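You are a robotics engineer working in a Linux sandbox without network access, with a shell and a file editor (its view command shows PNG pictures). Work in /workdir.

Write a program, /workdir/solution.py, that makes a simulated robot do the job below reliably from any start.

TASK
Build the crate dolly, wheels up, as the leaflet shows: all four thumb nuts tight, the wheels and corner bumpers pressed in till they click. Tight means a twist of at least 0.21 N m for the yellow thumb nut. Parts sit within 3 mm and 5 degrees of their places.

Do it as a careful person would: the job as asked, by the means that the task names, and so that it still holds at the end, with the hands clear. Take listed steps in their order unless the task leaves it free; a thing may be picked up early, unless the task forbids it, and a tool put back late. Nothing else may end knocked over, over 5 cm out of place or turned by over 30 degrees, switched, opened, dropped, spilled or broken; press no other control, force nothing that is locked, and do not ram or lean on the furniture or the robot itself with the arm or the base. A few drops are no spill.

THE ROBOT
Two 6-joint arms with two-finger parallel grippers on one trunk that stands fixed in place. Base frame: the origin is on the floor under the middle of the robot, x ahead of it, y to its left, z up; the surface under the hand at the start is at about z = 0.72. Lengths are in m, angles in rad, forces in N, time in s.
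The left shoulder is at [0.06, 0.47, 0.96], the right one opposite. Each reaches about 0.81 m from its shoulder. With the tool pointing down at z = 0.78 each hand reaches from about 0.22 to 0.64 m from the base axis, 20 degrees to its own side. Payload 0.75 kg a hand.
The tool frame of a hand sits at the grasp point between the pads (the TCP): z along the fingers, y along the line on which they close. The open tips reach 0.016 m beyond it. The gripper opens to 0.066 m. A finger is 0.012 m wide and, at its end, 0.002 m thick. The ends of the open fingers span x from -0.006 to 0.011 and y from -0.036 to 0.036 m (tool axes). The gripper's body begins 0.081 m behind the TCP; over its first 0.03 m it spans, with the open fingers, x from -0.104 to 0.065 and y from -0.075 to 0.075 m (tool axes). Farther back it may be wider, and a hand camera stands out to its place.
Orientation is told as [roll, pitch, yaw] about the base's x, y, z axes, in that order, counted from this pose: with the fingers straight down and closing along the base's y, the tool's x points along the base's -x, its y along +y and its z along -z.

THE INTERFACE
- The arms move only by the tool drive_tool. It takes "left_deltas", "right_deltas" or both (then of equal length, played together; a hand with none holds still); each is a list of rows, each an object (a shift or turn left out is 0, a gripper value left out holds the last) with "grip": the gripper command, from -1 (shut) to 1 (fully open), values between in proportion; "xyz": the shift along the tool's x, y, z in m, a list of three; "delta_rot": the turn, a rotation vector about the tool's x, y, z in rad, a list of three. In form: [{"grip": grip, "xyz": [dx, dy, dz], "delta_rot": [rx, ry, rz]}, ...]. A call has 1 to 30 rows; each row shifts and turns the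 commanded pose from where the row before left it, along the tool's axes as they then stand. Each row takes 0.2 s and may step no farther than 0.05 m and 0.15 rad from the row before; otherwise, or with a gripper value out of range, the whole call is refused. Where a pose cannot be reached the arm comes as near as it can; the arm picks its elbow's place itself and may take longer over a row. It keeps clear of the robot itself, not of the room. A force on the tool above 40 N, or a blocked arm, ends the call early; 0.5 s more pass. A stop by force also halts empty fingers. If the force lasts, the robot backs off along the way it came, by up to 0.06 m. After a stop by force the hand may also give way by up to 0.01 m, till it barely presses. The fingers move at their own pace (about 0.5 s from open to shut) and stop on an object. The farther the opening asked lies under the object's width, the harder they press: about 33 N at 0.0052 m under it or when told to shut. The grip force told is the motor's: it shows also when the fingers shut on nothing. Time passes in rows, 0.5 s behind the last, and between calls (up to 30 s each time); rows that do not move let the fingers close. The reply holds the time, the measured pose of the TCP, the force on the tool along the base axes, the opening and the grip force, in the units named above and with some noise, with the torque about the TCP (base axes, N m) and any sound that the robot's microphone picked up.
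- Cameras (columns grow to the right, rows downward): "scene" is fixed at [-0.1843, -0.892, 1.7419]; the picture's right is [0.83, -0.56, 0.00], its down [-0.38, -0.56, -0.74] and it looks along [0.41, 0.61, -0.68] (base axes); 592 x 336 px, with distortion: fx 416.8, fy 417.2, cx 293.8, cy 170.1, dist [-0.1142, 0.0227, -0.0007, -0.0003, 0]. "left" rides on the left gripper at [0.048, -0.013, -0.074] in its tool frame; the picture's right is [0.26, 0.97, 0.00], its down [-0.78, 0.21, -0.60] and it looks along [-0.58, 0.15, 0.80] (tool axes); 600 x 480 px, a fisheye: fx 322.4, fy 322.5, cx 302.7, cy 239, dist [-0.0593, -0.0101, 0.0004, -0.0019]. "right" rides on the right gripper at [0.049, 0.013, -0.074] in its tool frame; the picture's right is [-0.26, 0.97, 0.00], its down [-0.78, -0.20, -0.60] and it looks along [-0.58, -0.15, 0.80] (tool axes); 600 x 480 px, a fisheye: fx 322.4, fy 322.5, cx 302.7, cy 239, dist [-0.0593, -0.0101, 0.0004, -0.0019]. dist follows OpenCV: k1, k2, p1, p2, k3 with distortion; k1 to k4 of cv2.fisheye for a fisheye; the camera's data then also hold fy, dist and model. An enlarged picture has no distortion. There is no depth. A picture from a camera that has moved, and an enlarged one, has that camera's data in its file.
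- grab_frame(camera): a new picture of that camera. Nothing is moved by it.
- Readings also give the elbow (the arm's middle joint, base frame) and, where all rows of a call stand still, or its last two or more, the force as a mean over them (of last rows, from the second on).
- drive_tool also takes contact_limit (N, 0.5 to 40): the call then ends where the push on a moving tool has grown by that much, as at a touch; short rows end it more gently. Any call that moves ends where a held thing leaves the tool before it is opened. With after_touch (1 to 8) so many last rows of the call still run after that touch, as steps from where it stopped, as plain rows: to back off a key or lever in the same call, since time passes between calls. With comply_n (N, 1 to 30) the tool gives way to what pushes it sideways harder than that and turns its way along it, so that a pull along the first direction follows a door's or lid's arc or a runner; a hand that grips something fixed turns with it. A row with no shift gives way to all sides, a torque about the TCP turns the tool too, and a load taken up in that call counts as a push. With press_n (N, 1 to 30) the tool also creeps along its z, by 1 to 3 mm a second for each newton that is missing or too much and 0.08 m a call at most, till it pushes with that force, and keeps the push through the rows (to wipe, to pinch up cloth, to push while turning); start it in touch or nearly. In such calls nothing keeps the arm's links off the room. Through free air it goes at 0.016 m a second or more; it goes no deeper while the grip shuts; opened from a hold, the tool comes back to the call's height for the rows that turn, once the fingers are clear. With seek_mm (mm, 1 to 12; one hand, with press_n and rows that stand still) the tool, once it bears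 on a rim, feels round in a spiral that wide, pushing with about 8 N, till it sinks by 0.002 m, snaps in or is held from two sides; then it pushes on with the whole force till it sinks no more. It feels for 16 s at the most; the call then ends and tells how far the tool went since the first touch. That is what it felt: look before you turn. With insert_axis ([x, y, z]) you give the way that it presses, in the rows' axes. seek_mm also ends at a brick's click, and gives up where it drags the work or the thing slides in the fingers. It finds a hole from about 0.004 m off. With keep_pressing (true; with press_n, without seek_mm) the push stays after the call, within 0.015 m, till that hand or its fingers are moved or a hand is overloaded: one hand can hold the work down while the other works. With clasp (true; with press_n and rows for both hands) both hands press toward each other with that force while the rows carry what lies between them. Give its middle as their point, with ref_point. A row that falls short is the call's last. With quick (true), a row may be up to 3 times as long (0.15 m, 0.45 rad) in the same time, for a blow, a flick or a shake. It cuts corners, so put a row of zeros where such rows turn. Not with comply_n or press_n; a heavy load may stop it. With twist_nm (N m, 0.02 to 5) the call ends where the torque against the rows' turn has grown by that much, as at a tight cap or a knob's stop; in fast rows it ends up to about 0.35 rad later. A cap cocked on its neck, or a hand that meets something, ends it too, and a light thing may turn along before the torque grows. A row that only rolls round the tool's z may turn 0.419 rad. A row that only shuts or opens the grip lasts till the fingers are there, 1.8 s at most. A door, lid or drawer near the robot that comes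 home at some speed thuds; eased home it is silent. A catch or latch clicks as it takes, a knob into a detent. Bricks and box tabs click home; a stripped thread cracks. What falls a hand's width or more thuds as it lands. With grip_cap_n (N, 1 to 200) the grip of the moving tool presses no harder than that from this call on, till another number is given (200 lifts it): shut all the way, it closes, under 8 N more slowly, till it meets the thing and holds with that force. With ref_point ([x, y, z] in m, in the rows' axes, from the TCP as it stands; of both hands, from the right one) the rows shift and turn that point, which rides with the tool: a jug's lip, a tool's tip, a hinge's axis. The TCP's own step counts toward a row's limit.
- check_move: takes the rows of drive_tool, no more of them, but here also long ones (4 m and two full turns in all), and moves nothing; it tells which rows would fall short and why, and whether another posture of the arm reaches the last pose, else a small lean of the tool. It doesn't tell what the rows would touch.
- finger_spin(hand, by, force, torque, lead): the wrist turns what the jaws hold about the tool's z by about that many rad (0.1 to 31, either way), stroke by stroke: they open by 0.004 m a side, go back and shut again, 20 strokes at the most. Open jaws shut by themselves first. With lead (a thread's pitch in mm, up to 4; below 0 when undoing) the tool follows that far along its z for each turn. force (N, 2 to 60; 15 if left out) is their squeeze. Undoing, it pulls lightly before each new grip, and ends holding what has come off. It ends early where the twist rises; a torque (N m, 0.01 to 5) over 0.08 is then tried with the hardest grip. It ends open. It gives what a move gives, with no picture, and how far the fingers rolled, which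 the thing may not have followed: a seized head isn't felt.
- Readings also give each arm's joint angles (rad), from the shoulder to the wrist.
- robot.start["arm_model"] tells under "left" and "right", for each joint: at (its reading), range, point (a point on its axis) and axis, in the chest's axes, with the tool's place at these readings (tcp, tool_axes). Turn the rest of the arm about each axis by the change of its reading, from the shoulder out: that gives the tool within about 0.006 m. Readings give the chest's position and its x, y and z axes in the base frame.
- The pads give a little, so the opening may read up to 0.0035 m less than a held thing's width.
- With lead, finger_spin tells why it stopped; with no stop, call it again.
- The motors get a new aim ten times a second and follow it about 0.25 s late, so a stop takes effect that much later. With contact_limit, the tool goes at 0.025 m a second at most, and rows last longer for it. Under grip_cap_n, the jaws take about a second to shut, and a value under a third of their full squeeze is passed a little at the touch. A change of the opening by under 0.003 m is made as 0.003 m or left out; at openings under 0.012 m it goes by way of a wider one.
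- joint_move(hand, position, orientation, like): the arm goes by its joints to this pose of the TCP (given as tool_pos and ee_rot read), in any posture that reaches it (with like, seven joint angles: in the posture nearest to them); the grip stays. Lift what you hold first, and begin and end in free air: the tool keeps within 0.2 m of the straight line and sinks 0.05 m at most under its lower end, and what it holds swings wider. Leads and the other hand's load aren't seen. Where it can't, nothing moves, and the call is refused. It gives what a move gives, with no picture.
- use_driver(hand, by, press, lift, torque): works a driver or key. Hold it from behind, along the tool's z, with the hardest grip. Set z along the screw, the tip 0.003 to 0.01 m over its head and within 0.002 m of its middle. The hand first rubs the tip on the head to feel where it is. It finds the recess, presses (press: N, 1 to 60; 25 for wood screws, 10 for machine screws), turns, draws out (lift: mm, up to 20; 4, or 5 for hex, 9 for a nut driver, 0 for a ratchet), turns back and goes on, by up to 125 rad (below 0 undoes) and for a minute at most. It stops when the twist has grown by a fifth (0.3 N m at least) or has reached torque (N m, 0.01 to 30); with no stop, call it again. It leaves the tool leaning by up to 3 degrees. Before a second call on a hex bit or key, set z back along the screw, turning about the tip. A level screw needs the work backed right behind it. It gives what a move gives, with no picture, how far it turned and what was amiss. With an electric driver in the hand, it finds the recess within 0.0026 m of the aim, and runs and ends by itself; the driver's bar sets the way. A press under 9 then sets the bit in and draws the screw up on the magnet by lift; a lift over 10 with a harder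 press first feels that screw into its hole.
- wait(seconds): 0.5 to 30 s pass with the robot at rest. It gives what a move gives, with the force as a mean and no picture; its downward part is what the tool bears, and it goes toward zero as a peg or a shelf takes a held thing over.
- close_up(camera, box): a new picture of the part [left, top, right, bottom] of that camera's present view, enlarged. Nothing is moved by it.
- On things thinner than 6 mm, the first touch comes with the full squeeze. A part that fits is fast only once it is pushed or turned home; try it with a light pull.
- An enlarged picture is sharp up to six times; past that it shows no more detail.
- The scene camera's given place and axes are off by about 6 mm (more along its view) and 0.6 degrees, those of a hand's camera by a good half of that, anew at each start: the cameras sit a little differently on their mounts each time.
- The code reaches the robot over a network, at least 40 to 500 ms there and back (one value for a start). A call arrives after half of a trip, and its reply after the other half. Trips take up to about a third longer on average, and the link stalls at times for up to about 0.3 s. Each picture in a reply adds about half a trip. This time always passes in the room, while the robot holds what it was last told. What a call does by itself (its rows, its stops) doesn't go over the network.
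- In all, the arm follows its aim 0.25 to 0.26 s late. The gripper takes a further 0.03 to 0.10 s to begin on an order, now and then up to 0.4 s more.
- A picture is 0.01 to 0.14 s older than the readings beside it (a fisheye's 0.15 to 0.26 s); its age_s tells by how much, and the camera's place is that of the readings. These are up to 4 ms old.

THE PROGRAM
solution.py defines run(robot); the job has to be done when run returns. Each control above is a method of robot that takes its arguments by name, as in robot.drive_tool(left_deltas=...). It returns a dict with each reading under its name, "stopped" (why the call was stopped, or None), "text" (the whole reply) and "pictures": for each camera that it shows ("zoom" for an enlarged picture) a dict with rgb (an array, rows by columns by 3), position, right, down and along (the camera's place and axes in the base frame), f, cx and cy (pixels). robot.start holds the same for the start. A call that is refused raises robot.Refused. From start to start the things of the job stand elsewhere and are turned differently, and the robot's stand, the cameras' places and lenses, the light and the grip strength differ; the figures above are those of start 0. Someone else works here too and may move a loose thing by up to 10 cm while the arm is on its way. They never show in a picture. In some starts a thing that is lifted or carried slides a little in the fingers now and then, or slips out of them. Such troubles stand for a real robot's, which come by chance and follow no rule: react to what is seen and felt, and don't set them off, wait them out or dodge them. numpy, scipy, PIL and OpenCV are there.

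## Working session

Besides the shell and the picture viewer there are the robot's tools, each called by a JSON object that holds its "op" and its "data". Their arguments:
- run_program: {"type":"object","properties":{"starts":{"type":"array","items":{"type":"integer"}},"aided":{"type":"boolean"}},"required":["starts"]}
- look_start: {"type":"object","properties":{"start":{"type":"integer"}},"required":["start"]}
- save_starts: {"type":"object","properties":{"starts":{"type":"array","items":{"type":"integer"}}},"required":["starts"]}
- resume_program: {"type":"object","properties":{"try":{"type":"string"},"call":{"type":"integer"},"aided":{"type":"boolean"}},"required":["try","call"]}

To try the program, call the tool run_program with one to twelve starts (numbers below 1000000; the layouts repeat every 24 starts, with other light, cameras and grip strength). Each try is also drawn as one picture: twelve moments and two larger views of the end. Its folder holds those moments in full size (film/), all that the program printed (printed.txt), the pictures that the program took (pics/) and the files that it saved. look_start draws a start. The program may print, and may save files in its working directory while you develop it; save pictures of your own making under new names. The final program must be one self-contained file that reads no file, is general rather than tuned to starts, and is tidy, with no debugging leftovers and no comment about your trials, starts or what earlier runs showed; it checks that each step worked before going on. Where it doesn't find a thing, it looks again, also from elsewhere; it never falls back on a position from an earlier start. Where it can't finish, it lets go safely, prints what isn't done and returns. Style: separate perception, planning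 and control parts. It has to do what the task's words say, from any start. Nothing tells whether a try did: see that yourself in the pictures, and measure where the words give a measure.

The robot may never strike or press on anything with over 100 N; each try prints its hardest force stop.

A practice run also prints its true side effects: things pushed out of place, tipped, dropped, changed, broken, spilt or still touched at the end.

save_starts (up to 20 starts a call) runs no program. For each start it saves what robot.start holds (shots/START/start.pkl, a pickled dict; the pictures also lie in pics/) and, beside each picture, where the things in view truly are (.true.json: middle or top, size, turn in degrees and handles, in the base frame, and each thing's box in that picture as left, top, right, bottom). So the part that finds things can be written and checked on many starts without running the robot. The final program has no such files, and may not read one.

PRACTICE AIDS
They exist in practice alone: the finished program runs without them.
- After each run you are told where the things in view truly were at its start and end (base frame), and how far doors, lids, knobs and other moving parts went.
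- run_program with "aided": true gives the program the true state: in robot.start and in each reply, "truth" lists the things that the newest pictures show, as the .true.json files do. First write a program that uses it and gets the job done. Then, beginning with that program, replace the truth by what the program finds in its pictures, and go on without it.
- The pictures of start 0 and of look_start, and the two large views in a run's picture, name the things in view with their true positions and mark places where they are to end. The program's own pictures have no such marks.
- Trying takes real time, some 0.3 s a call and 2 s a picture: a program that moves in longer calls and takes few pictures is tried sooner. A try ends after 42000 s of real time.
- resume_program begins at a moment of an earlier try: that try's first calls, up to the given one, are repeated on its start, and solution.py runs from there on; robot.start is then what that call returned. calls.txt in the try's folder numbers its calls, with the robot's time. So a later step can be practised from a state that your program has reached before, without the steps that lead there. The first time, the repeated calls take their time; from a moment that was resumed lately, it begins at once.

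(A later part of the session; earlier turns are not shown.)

```bash
cd /workdir && wc -l src/*.py && cat src/p0_base.py src/devlog.py src/xlog.py
```

```text
    23 src/dev.py
    34 src/devarm.py
    62 src/devfit.py
    27 src/devlog.py
    68 src/devparts.py
   106 src/devx.py
    80 src/p0_base.py
   152 src/p10_job.py
   138 src/p1_shape.py
   167 src/p1b_kit.py
    83 src/p2_kin.py
   292 src/p3_view.py
   115 src/p4_belief.py
   130 src/p4b_world.py
   200 src/p5_hand.py
   310 src/p6_sight.py
   157 src/p7_room.py
   363 src/p8_plan.py
   346 src/p9_work.py
    31 src/replay.py
    20 src/xlog.py
  2904 total
import math

import cv2
import numpy as np
from scipy.spatial import ConvexHull
from scipy.spatial.transform import Rotation
from devlog import note, show  #D

MM = 0.001
DEG = math.pi / 180
EX, EY, EZ = np.eye(3)


# ======================================================================
# Rigid motions
# ======================================================================

def unit(v):
    v = np.asarray(v, float)
    return v / np.maximum(np.linalg.norm(v, axis=-1, keepdims=True), 1e-12)


def distance(a, b):
    return float(np.linalg.norm(np.subtract(a, b)))


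def turn(vector):
    return cv2.Rodrigues(np.array(vector, float))[0]


def turn_vector(matrix):
    return Rotation.from_matrix(matrix[:3, :3]).as_rotvec()


def pose(position=(0, 0, 0), axes=None):
    out = np.eye(4)
    out[:3, 3] = position
    if axes is not None:
        out[:3, :3] = axes
    return out


def inverse(frame):
    return pose(-frame[:3, :3].T @ frame[:3, 3], frame[:3, :3].T)


def carry(frame, points):
    return np.asarray(points, float) @ frame[:3, :3].T + frame[:3, 3]


def shifted(frame, shift):
    return pose(frame[:3, 3] + shift, frame[:3, :3])


def twisted(frame, twist, pivot=None):
    """The frame turned by twist[3:] about the pivot, then shifted by twist[:3]."""
    pivot = frame[:3, 3] if pivot is None else pivot
    spin = turn(twist[3:])
    return pose(pivot + spin @ (frame[:3, 3] - pivot) + twist[:3], spin @ frame[:3, :3])


def twist_between(start, end):
    return np.r_[end[:3, 3] - start[:3, 3], turn_vector(end[:3, :3] @ start[:3, :3].T)]


def angle_between(a, b):
    return math.atan2(np.linalg.norm(np.cross(a, b)), np.dot(a, b))


def turn_onto(a, b):
    """The least rotation that takes direction a to direction b."""
    return turn(unit(np.cross(a, b)) * angle_between(a, b))


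def wrapped(angle, period=2 * math.pi):
    return (angle + period / 2) % period - period / 2


def ramp(value, low, high):
    return np.clip((value - low) / (high - low), 0, 1)
"""development logging"""
import numpy as np, time
np.set_printoptions(precision=1,suppress=True,linewidth=220)
class S: f=None; robot=None; n=0; pictures=False; last=None
def note(*a):
    if S.f is None: return
    a=['%.2f'%x if isinstance(x,(float,np.floating)) else x for x in a]
    print(getattr(S.robot,'_n',''),*a,file=S.f,flush=True)
def show(view,tag,bodies,others=()):
    if not S.pictures: return
    import cv2
    from dev import overlay
    S.n+=1; cv2.imwrite('o%04d_%s%d.jpg'%(getattr(S.robot,'_n',0),tag,S.n%10),overlay(view,bodies,others),[cv2.IMWRITE_JPEG_QUALITY,80])
def checkpoint(job):
    import pickle
    if S.f is None: return
    r=job.rig.robot; job.rig.robot=None
    pickle.dump(job,open('s%04d.pkl'%r._n,'wb')); job.rig.robot=r
    note('CHECKPOINT t=%.0f cpu=%.0f'%(r._time,time.process_time()))
    if S.last and S.last(job): raise SystemExit
def start(robot,pictures=False,state=None,last=None):
    import pickle
    from xlog import Logged
    S.f=open('x.txt','w'); S.robot=Logged(robot); S.pictures=pictures; S.last=last
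    if state:
        job=pickle.load(open(state,'rb')); job.rig.robot=S.robot; S.robot._n=int(state[-8:-4]); return job
    return S.robot
"""development logger: wraps the robot, keeps every call and reply in log.pkl"""
import pickle, time
class Logged:
    def __init__(s, robot):
        s._r=robot; s.start=robot.start; s.Refused=robot.Refused; s._f=open('log.pkl','wb'); s._n=0; s._time=0; s._t=time.time(); s._dump('start',{},robot.start)
    def _dump(s,name,kw,r):
        r={k:v for k,v in r.items()}
        r['pictures']={c:{a:b for a,b in p.items() if a!='rgb'} for c,p in r.get('pictures',{}).items()}
        pickle.dump((s._n,name,kw,r,time.time()-s._t),s._f); s._f.flush()
    def __getattr__(s,name):
        f=getattr(s._r,name)
        def call(**kw):
            r=f(**kw); s._n+=1; s._time=r.get('time',s._time); s._dump(name,kw,r); return r
        return call
def load(run):
    out=[]
    with open(run+'/log.pkl','rb') as f:
        while True:
            try: out.append(pickle.load(f))
            except EOFError: return out
```

```bash
cd /workdir && cat src/p1b_kit.py src/p4b_world.py src/p5_hand.py
```

```text
from p0_base import *
from p1_shape import *
from p2_kin import *
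# ======================================================================
# The kit and the hand: shapes and sizes
# ======================================================================

TABLE_TOP = 0.720
MAT_THICKNESS, DECK_THICKNESS, SLAB = 6 * MM, 16 * MM, 10 * MM
MAT_TOP = TABLE_TOP + MAT_THICKNESS
ROW, STUD, PIN = 66 * MM, 72 * MM, 135 * MM
PEG_X, PEG_Y = 112 * MM, 187 * MM
DECK_HALF = np.array([125, 200]) * MM
STUD_HEIGHT, PEG_HEIGHT = 26 * MM, 12.8 * MM
BRACE_THICKNESS, PLATE_THICKNESS = 8 * MM, 3 * MM
AXLE_HEIGHT, CHEEK_HEIGHT = 33.5 * MM, 42 * MM
WHEEL_RADIUS, AXLE_REACH = 25 * MM, 19 * MM
NUT_HEIGHT, BUMPER_HEIGHT = 16 * MM, 21 * MM
TIP = 15.7 * MM
TIP_MIDDLE = 5 * MM
FULL_WIDTH = 66 * MM
CORNERS = [(sx, sy) for sx in (1, -1) for sy in (1, -1)]
Z_TO_X = np.array([[0.0, 0, 1], [1, 0, 0], [0, 1, 0]])


def millimetres(values):
    return np.array(values, float) * MM


def deck_shape():
    """Origin in the middle of the face that carries the studs; y along the rows."""
    shape = Shape("blue", step=1.5 * MM)
    shape.loft([rounded_rectangle(*(DECK_HALF - inset), 16 * MM - inset, z)
                for inset, z in ((0, -SLAB), (0, -0.8 * MM), (0.8 * MM, 0))], ())
    on_corner = (np.abs(shape.edges[:, :2]) > DECK_HALF - 16 * MM).all(1)
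    shape.edges = shape.edges[on_corner | (shape.edges[:, 2] > -0.99 * SLAB)]
    for half in DECK_HALF - 16 * MM * np.eye(2):
        lips = Shape("blue", step=1.5 * MM)
        lips.box(np.r_[-half, -DECK_THICKNESS], np.r_[half, -SLAB])
        shape.edges = np.vstack([shape.edges, lips.edges[lips.edges[:, 2] < -1.01 * SLAB]])
        shape.solids += lips.solids
    shape.colour, shape.weight = None, 0.12
    for x in (-28, 0, 28):
        shape.box(millimetres((x - 0.6, -180, 0)), millimetres((x + 0.6, 180, 4)))
    shape.step, shape.weight = 0.7 * MM, 2.0
    for sx, sy in CORNERS:
        for x, y, radius, height, chamfer in ((ROW, STUD, 3.8 * MM, STUD_HEIGHT, 0.7 * MM),
                                              (ROW, PIN, 3.75 * MM, 12.4 * MM, 1.05 * MM),
                                              (PEG_X, PEG_Y, 5.7 * MM, PEG_HEIGHT, 1.2 * MM)):
            shape.lathe([(radius, 0), (radius, height - chamfer), (radius - chamfer, height)],
                        (2,), pose((sx * x, sy * y, 0)))
    return shape


def fixtures_shape():
    """The blocks for the braces and the chocks for the wheels, from the middle of the mat's top."""
    shape = Shape("dark", weight=0.5)
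    for middle, half, height in FIXTURES:
        shape.box(np.r_[middle - half, 0], np.r_[middle + half, height])
    return shape


def mat_shape():
    shape = fixtures_shape()
    shape.step, shape.weight = 2 * MM, 0.6
    shape.box(np.r_[-MAT_HALF, -MAT_THICKNESS], np.r_[MAT_HALF, 0])
    return shape


def brace_shape():
    """Origin in the middle of the underside; y along it."""
    shape = Shape()
    shape.box(millimetres((-19.9, -155, 0)), millimetres((19.9, 155, 8)))
    shape.edges[:, 17] += 1.5 * (np.abs(shape.edges[:, 1]) > 154.9 * MM)
    shape.colour, shape.weight = "dark", 3.0
    for y in (-PIN, -STUD, STUD, PIN):
        shape.mark(4.2 * MM, pose((0, y, BRACE_THICKNESS)))
    return shape


def fork_shape():
    """Origin under the hole between the cheeks; the tail points along -y."""
    shape = Shape()
    for y in (0, STUD - PIN):
        shape.mark(4.7 * MM, pose((0, y, PLATE_THICKNESS)))
    shape.colour = "brass"
    shape.box(millimetres((-16.3, -76.8, 0)), millimetres((16.3, 19.6, 3)))
    half = millimetres([(19.6, 3), (13.2, 30.5), (11.8, 42), (6.2, 42), (4.2, 39.5), (4.2, 30.5)])
    for x in millimetres((-16.3, 13.5)):
        shape.prism([*half, *(half[::-1] * (-1, 1))], 0, 2.8 * MM, pose((x, 0, 0), Z_TO_X), solid=False)
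        for piece in (half[1:], half[1:] * (-1, 1), [*half[:2], *(half[:2] * (-1, 1))]):
            shape.solids.append(Solid([(x + t, y, z) for y, z in piece for t in (0, 2.8 * MM)]))
    return shape


def nut_shape():
    """Origin in the middle of the underside."""
    shape = Shape("yellow")
    shape.lathe(millimetres([(8, 0), (8, 6)]), (0,))
    shape.lathe(millimetres([(14.7, 6), (14.7, 15.4), (14.2, 16)]), (0,))
    shape.colour = None
    shape.mark(4.4 * MM, pose((0, 0, NUT_HEIGHT)))
    shape.mark(4.4 * MM, pose(axes=DOWN))
    return shape


def wheel_shape():
    """Origin in the middle; z along the axle."""
    shape = Shape("dark")
    shoulder = [(21.9, 10.1), (23.45, 9.7), (24.6, 8.55), (25, 7)]
    shape.lathe(millimetres([(r, -z) for r, z in shoulder] + shoulder[::-1]), ())
    shape.colour, shape.weight = None, 0.4
    shape.lathe(millimetres([(8, -12.1), (8, 12.1)]), (0, 1))
    shape.weight = 1.0
    shape.lathe(millimetres([(3, -19), (3.9, -18.1), (3.9, 18.1), (3, 19)]), (0, 3))
    shape.colour = "red"
    shape.mark(18 * MM, pose((0, 0, 10.1 * MM)))
    shape.mark(18 * MM, pose((0, 0, -10.1 * MM), DOWN))
    return shape


def bumper_shape():
    """Origin in the middle of the underside."""
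    shape = Shape("dark")
    shape.lathe(millimetres([(15, 0), (18, 3), (18, 18), (15, 21)]), ())
    shape.weight = 0.5
    shape.mark(6.5 * MM, pose(axes=DOWN))
    return shape


def finger_shape(side):
    """In the tool's axes, with the jaws shut."""
    def section(back, front, inner, outer, z):
        ring = millimetres([(back, inner, z), (front, inner, z), (front, outer, z), (back, outer, z)])
        return ring if side > 0 else (ring * (1, -1, 1))[::-1]

    shape = Shape()
    knuckle = section(-18, 20.2, 4.8, 23.3, -35)
    shape.loft([knuckle, section(0.2, 10, -0.1, 1.8, 15.7)], ())
    shape.edges = shape.edges[shape.edges[:, 2] > -34.9 * MM]
    shape.solids.append(Solid([knuckle, section(-29, 24, 7, 34, -64)]))
    shape.solids.append(Solid([section(15, 22, 4.5, 27, -38), section(15, 29, 6, 34, -48),
                               section(15, 29, 7, 34, -64)]))
    return shape


MAT_HALF = np.array([172, 420]) * MM
DECK_HOME = pose((40 * MM, 0, DECK_THICKNESS))
BLOCK_X, BLOCK_HALF, BLOCK_HEIGHT = -135 * MM, millimetres((23, 4.8)), 10 * MM
BLOCK_YS, BRACE_HOME = millimetres((-270, -70, 70, 270)), 172 * MM
CHOCKS = millimetres([(x, y) for x in (15, 105) for y in (-328, 328)])
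FIXTURES = ([(np.array([BLOCK_X, y]), BLOCK_HALF, BLOCK_HEIGHT) for y in BLOCK_YS]
            + [(middle + (x, 0), millimetres((2.9, 11.8)), 4 * MM)
               for middle in CHOCKS for x in millimetres((-16.5, 16.5))])
SHAPES = {"deck": deck_shape(), "mat": mat_shape(), "fixtures": fixtures_shape(), "brace": brace_shape(),
          "fork": fork_shape(), "nut": nut_shape(), "wheel": wheel_shape(), "bumper": bumper_shape()}
MIDDLES = {kind: (shape.edges[:, :3].min(0) + shape.edges[:, :3].max(0)) / 2 for kind, shape in SHAPES.items()}
CORES = {"brace": millimetres([(0, y, 4) for y in range(-140, 141, 20)]),
         "fork": millimetres([(0, y, 1.5) for y in range(-65, 11, 15)] + [(x, 0, 17) for x in (-15, 15)]),
         "nut": millimetres([(0, 0, 11), *circle(9, 11, 6)]),
         "wheel": millimetres([(0, 0, 0), *circle(17, 0, 8)]),
         "bumper": millimetres([(0, 0, 10), *circle(11, 10, 6)])}
FINGERS = {side: finger_shape(side) for side in (1, -1)}


def finger_bodies(tool, width, margin):
    return [Body(FINGERS[side], tool @ pose((0, side * width / 2, 0)), margin) for side in (1, -1)]
from p0_base import *
from p1b_kit import *
# ======================================================================
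# The state of the job: parts, seats, and what carries them
# ======================================================================

KINDS = ("brace", "fork", "nut", "wheel", "bumper")
UNFASTENED = {"brace": 0.0, "fork": 0.0, "nut": 7.5 * MM, "wheel": 1 * MM, "bumper": 1 * MM}
COUNTS = {"brace": 2, "fork": 4, "nut": 4, "wheel": 4, "bumper": 4}


class Part:
    """A part at a pose on the mat or the deck, or in a hand."""

    def __init__(self, kind, carrier, local, score=0.0):
        self.kind, self.carrier, self.local, self.score = kind, carrier, local, score
        self.seat, self.width, self.regrips = None, 0.0, 0


class Seat:
    """A place on the deck for a part; a nut or a wheel goes onto the fork of its host seat."""

    def __init__(self, kind, name, local, host=None):
        self.kind, self.name, self.local, self.host = kind, name, local, host
        self.part, self.done = None, False
        self.is_handle = kind == "bumper" and local[0, 3] < 0

    def misfit(self, local):
        """How far a part at this pose on the deck is from the seat: sideways, upwards, and in angle."""
        shift, axes = local[:3, 3] - self.local[:3, 3], self.local[:3, :3].T @ local[:3, :3]
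        lean, yaw = math.acos(min(1, abs(axes[2, 2]) if self.kind == "wheel" else axes[2, 2])), math.atan2(axes[1, 0], axes[0, 0])
        yaw = {"brace": wrapped(yaw, math.pi), "fork": yaw}.get(self.kind, 0)
        return math.hypot(*shift[:2]), shift[2], math.hypot(lean, yaw)

    def holds(self, local):
        """Whether a part at this pose is on the seat, if not yet fastened."""
        aside, rise, angle = self.misfit(local)
        return aside < 3 * MM and -3 * MM < rise < UNFASTENED[self.kind] + 2.5 * MM and angle < 0.12


def make_seats():
    rows = {1: "far", -1: "near"}
    seats = [Seat("brace", rows[sx], pose((sx * ROW, 0, 0))) for sx in rows]
    for sx, sy in CORNERS:
        name = rows[sx] + (" left" if sy > 0 else " right")
        fork = Seat("fork", name, pose((sx * ROW, sy * PIN, BRACE_THICKNESS), about_z((1 - sy) * math.pi / 2)))
        seats += [fork,
                  Seat("nut", name, pose((sx * ROW, sy * STUD, BRACE_THICKNESS + PLATE_THICKNESS)), fork),
                  Seat("wheel", name, fork.local @ pose((0, 0, AXLE_HEIGHT), Z_TO_X), fork),
                  Seat("bumper", name, pose((sx * PEG_X, sy * PEG_Y, 0)))]
    return seats


class World:
    def __init__(self, belief):
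        self.belief = belief
        self.parts = []
        self.seats = make_seats()
        self.last_seen = {}
        self.deck_found = True

    @property
    def mat(self):
        return self.belief.frames["mat"]

    @property
    def deck(self):
        return self.belief.frames["deck"]

    def carrier_frame(self, carrier):
        if carrier in self.belief.frames:
            return self.belief.frames[carrier]
        return self.belief.true_tool(carrier, self.belief.angles[carrier])

    def frame(self, part):
        return self.carrier_frame(part.carrier) @ part.local

    def put(self, part, frame, carrier=None):
        part.carrier = carrier or ("deck" if self.over_deck(frame[:3, 3]) else "mat")
        part.local = inverse(self.carrier_frame(part.carrier)) @ frame

    def forget(self, part):
        self.unseat(part)
        self.parts.remove(part)
        self.last_seen[part.kind] = self.frame(part)[:3, 3]

    def seat(self, part, seat, rise=0.0):
        part.carrier, part.local = "deck", shifted(seat.local, rise * EZ)
        part.seat, seat.part, seat.done = seat, part, seat.kind in ("brace", "fork")

    def unseat(self, part):
        if part.seat:
            part.seat.part, part.seat.done, part.seat = None, False, None

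    def missing(self, kind):
        return COUNTS[kind] - sum(part.kind == kind for part in self.parts)

    def loose(self, kind=None):
        return [p for p in self.parts if not p.seat and p.carrier in ("mat", "deck") and kind in (None, p.kind)]

    def stages(self):
        """The open seats in the leaflet's order; last come the near pegs, by which the deck is moved."""
        stages = [[seat for seat in self.seats if (seat.kind, seat.is_handle, seat.done) == (kind, last, False)]
                  for kind in KINDS for last in (False, True)]
        return [seats for seats in stages if seats]

    def held(self):
        return [part for part in self.parts if part.carrier not in ("mat", "deck")]

    def over_deck(self, points):
        local = carry(inverse(self.deck), points)
        return (np.abs(local[..., :2]) < DECK_HALF).all(-1)

    def over_mat(self, points, margin=0.0):
        return (np.abs(carry(inverse(self.mat), points)[..., :2]) < MAT_HALF + margin).all(-1)

    def ground(self, points):
        """The height of the table, the mat or the deck under these points."""
        flat = np.asarray(points)[..., :2]
        deck, mat = (frame[2, 3] - (flat - frame[:2, 3]) @ frame[:2, 2] / frame[2, 2] for frame in (self.deck, self.mat))
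        level = np.concatenate([flat, mat[..., None]], -1)
        return np.where(self.over_deck(level), deck, mat - MAT_THICKNESS * ~self.over_mat(level))

    def body(self, thing, margin=-0.3 * MM, weight=1.0):
        if thing in ("mat", "deck"):
            return Body(SHAPES[thing], self.belief.frames[thing], margin, weight)
        return Body(SHAPES[thing.kind], self.frame(thing), margin, weight)

    def bodies(self, margin=0.0, without=()):
        return [self.body(thing, margin) for thing in ("deck", *self.parts) if thing not in without]
from p0_base import *
from p2_kin import *
from p1b_kit import *
from p4_belief import *
# ======================================================================
# Control: the arms
# ======================================================================

SIDES = ("left", "right")


class Trouble(Exception):
    """A step did not go as it should."""


class Stopped(Trouble):
    """The robot ended a move by itself."""


def read_pose(reply, side):
    axes = Rotation.from_euler("xyz", reply[side + "_ee_rot"]).as_matrix() @ DOWN
    return pose(reply[side + "_tool_pos"], axes)


def blend(start, end, share):
    return twisted(start, share * twist_between(start, end))


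def line(start, end, step, turn_step=0.1):
    """Poses from behind the start up to the end."""
    twist = twist_between(start, end)
    count = math.ceil(max(np.linalg.norm(twist[:3]) / step, np.linalg.norm(twist[3:]) / turn_step, 1e-6))
    return [twisted(start, twist * (k + 1) / count) for k in range(count)]


class Hand:
    """One arm. Poses are true ones; the commands lead them by the joints' sag and friction."""

    SAG = np.array([[0, -2.5, 0, 0, 1.5, 0], [0, -28, -9, 0, 0, 0]]) * 1e-3
    BAND = np.array([[2, 1.5, 5.5, 2, 2, 1.5], [0, 16.5, 0, 0, 0, 0]]) * 1e-3
    REVERSAL = 1.2e-3
    STIFFNESS = np.array([43, 265, 227, 10.4, 37, 10.4]) * 1.5

    def __init__(self, rig, side):
        self.rig, self.side = rig, side
        self.chain = rig.belief.chains[side]
        self.command = read_pose(rig.robot.start, side)
        self.way = np.zeros(6)
        self.trim = np.zeros((2, 6))
        self.mount = self.given_mount = None
        self.load, self.parked = None, False
        self.read(rig.robot.start)
        self.goal = self.q

    def read(self, reply):
        self.note(read_pose(reply, self.side))
        self.width = reply[self.side + "_width"]
        self.squeeze = reply[self.side + "_finger_force"]
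        self.force = np.array(reply[self.side + "_contact_force"])
        self.torque = np.array(reply[self.side + "_torque"])

    def note(self, reading):
        self.q = self.chain.solve(reading)
        self.rig.belief.follow(self.side, self.q)

    @property
    def tool(self):
        return self.rig.belief.true_tool(self.side, self.q)

    def reading_for(self, tool):
        return self.rig.belief.reading_for(self.side, tool)

    def lead(self, q):
        loads = self.chain.loads(q)
        sag, band = self.SAG[0] + self.SAG[1] * loads, self.BAND[0] + self.BAND[1] * np.abs(loads)
        share = (self.way + 1) / 2
        return sag + band * self.way + (1 - share) * self.trim[0] + share * self.trim[1]

    def aim(self, q):
        """The command that brings the joints from their last goal to these readings."""
        self.way = np.clip(self.way + (q - self.goal) / self.REVERSAL, -1, 1)
        self.goal = q
        return self.chain.forward(q + self.lead(q))

    def aims(self, tools):
        return [self.aim(self.reading_for(tool)) for tool in tools]

    def learn_lag(self):
        """After a move through free air: lead further where a joint fell short, and start from here."""
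        short = np.clip(self.goal - self.q, -0.02, 0.02)
        share = (self.way + 1) / 2
        self.trim += short * (0.15 + 0.35 * np.array([1 - share, share]))
        self.trim = np.clip(self.trim, -0.05, 0.05)
        self.goal = self.q

    def restart(self):
        """The robot has made the measured pose its command."""
        self.command, self.goal, self.way = self.chain.forward(self.q), self.q, np.zeros(6)

    def follow(self, tools, still=1, free=True, **options):
        self.rig.drive({self: self.aims(tools)}, still, **options)
        if free:
            self.learn_lag()

    def push(self, tool, force, point):
        """Hold the tool at this pose, with the joints wound up to press with this force at a point of it."""
        q = self.reading_for(tool)
        torques = self.chain.jacobian(q).T @ np.r_[force, np.cross(tool[:3, :3] @ point, force)]
        self.rig.drive({self: [self.aim(q + torques / self.STIFFNESS)]})

    def seek(self, way):
        """Let the robot feel for the hole that the load has missed."""
        try:
            self.rig.drive({self: []}, 3, press_n=8, seek_mm=3, insert_axis=(way @ self.tool[:3, :3]).tolist())
        except Stopped:
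            self.check_load()
        else:
            self.jump(self.q)

    def holds_load(self):
        return self.squeeze > 8 and self.width > self.load.width - 5 * MM

    def check_load(self):
        if not self.holds_load():
            raise Trouble(f"the {self.load.kind} has left the hand")

    def move(self, tool, step=0.02, turn_step=0.1, **options):
        start = self.rig.belief.true_tool(self.side, self.goal)
        self.follow(line(start, tool, step, turn_step), **options)

    def miss(self, tool, point=(0, 0, 0)):
        """The twist from where the tool is to this pose, taken at a point that rides with the tool."""
        return twist_between(self.tool @ pose(point), tool @ pose(point))

    def settle(self, tool, within=0.7 * MM, turn_within=0.012, tries=5, point=(0, 0, 0), weights=(1, 1, 1)):
        """Correct the pose in free air till it is near enough."""
        for _ in range(tries):
            miss = self.miss(tool, point)
            if np.linalg.norm(miss[:3] * weights) < within and np.linalg.norm(miss[3:]) < turn_within:
                return True
            self.follow([tool])
        return False

    def jump(self, q):
        """Go by the joints to these readings; this also tells the robot its command anew."""
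        command = self.aim(q)
        angles = Rotation.from_matrix(command[:3, :3] @ DOWN).as_euler("xyz")
        reply = self.rig.robot.joint_move(hand=self.side, position=command[:3, 3].tolist(),
                                          orientation=angles.tolist())
        self.command = command
        self.rig.read(reply)
        self.goal = self.q

    def grip(self, width):
        self.rig.grip([self], width)


class Rig:
    """The robot with both arms."""

    ROWS = 30

    def __init__(self, robot):
        self.robot = robot
        chest = np.array(robot.start["chest position"])
        self.belief = Belief({side: Chain(chest + robot.start["arm_model"][side]["point"][1]) for side in SIDES})
        self.hands = {side: Hand(self, side) for side in SIDES}
        self.clicks = 0

    def read(self, reply):
        for hand in self.hands.values():
            hand.read(reply)
        self.clicks += any(sound in str(reply.get("heard")) for sound in ("snap", "click"))

    def send(self, rows, **options):
        reply = self.robot.drive_tool(**{hand.side + "_deltas": steps for hand, steps in rows.items()}, **options)
        self.read(reply)
        if reply["stopped"]:
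            for hand in rows:
                hand.restart()
            raise Stopped(reply["stopped"])

    def grip(self, hands, width):
        self.send({hand: [{"grip": float(np.clip(2 * width / FULL_WIDTH - 1, -1, 1))}] for hand in hands})

    def drive(self, commands, still=1, **options):
        """Take the hands through lists of commanded poses of equal length."""
        rows = {hand: [] for hand in commands}
        for targets in zip(*commands.values()):
            count = max(len(line(hand.command, target, 0.045, 0.14)) for hand, target in zip(commands, targets))
            for hand, target in zip(commands, targets):
                start = hand.command
                for k in range(count):
                    after = blend(start, target, (k + 1) / count)
                    step = inverse(hand.command) @ after
                    rows[hand].append({"xyz": step[:3, 3].tolist(), "delta_rot": turn_vector(step).tolist()})
                    hand.command = after
        rows = {hand: steps + [{}] * still for hand, steps in rows.items()}
        for first in range(0, len(next(iter(rows.values()))), self.ROWS):
            self.send({hand: steps[first:first + self.ROWS] for hand, steps in rows.items()}, **options)
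```

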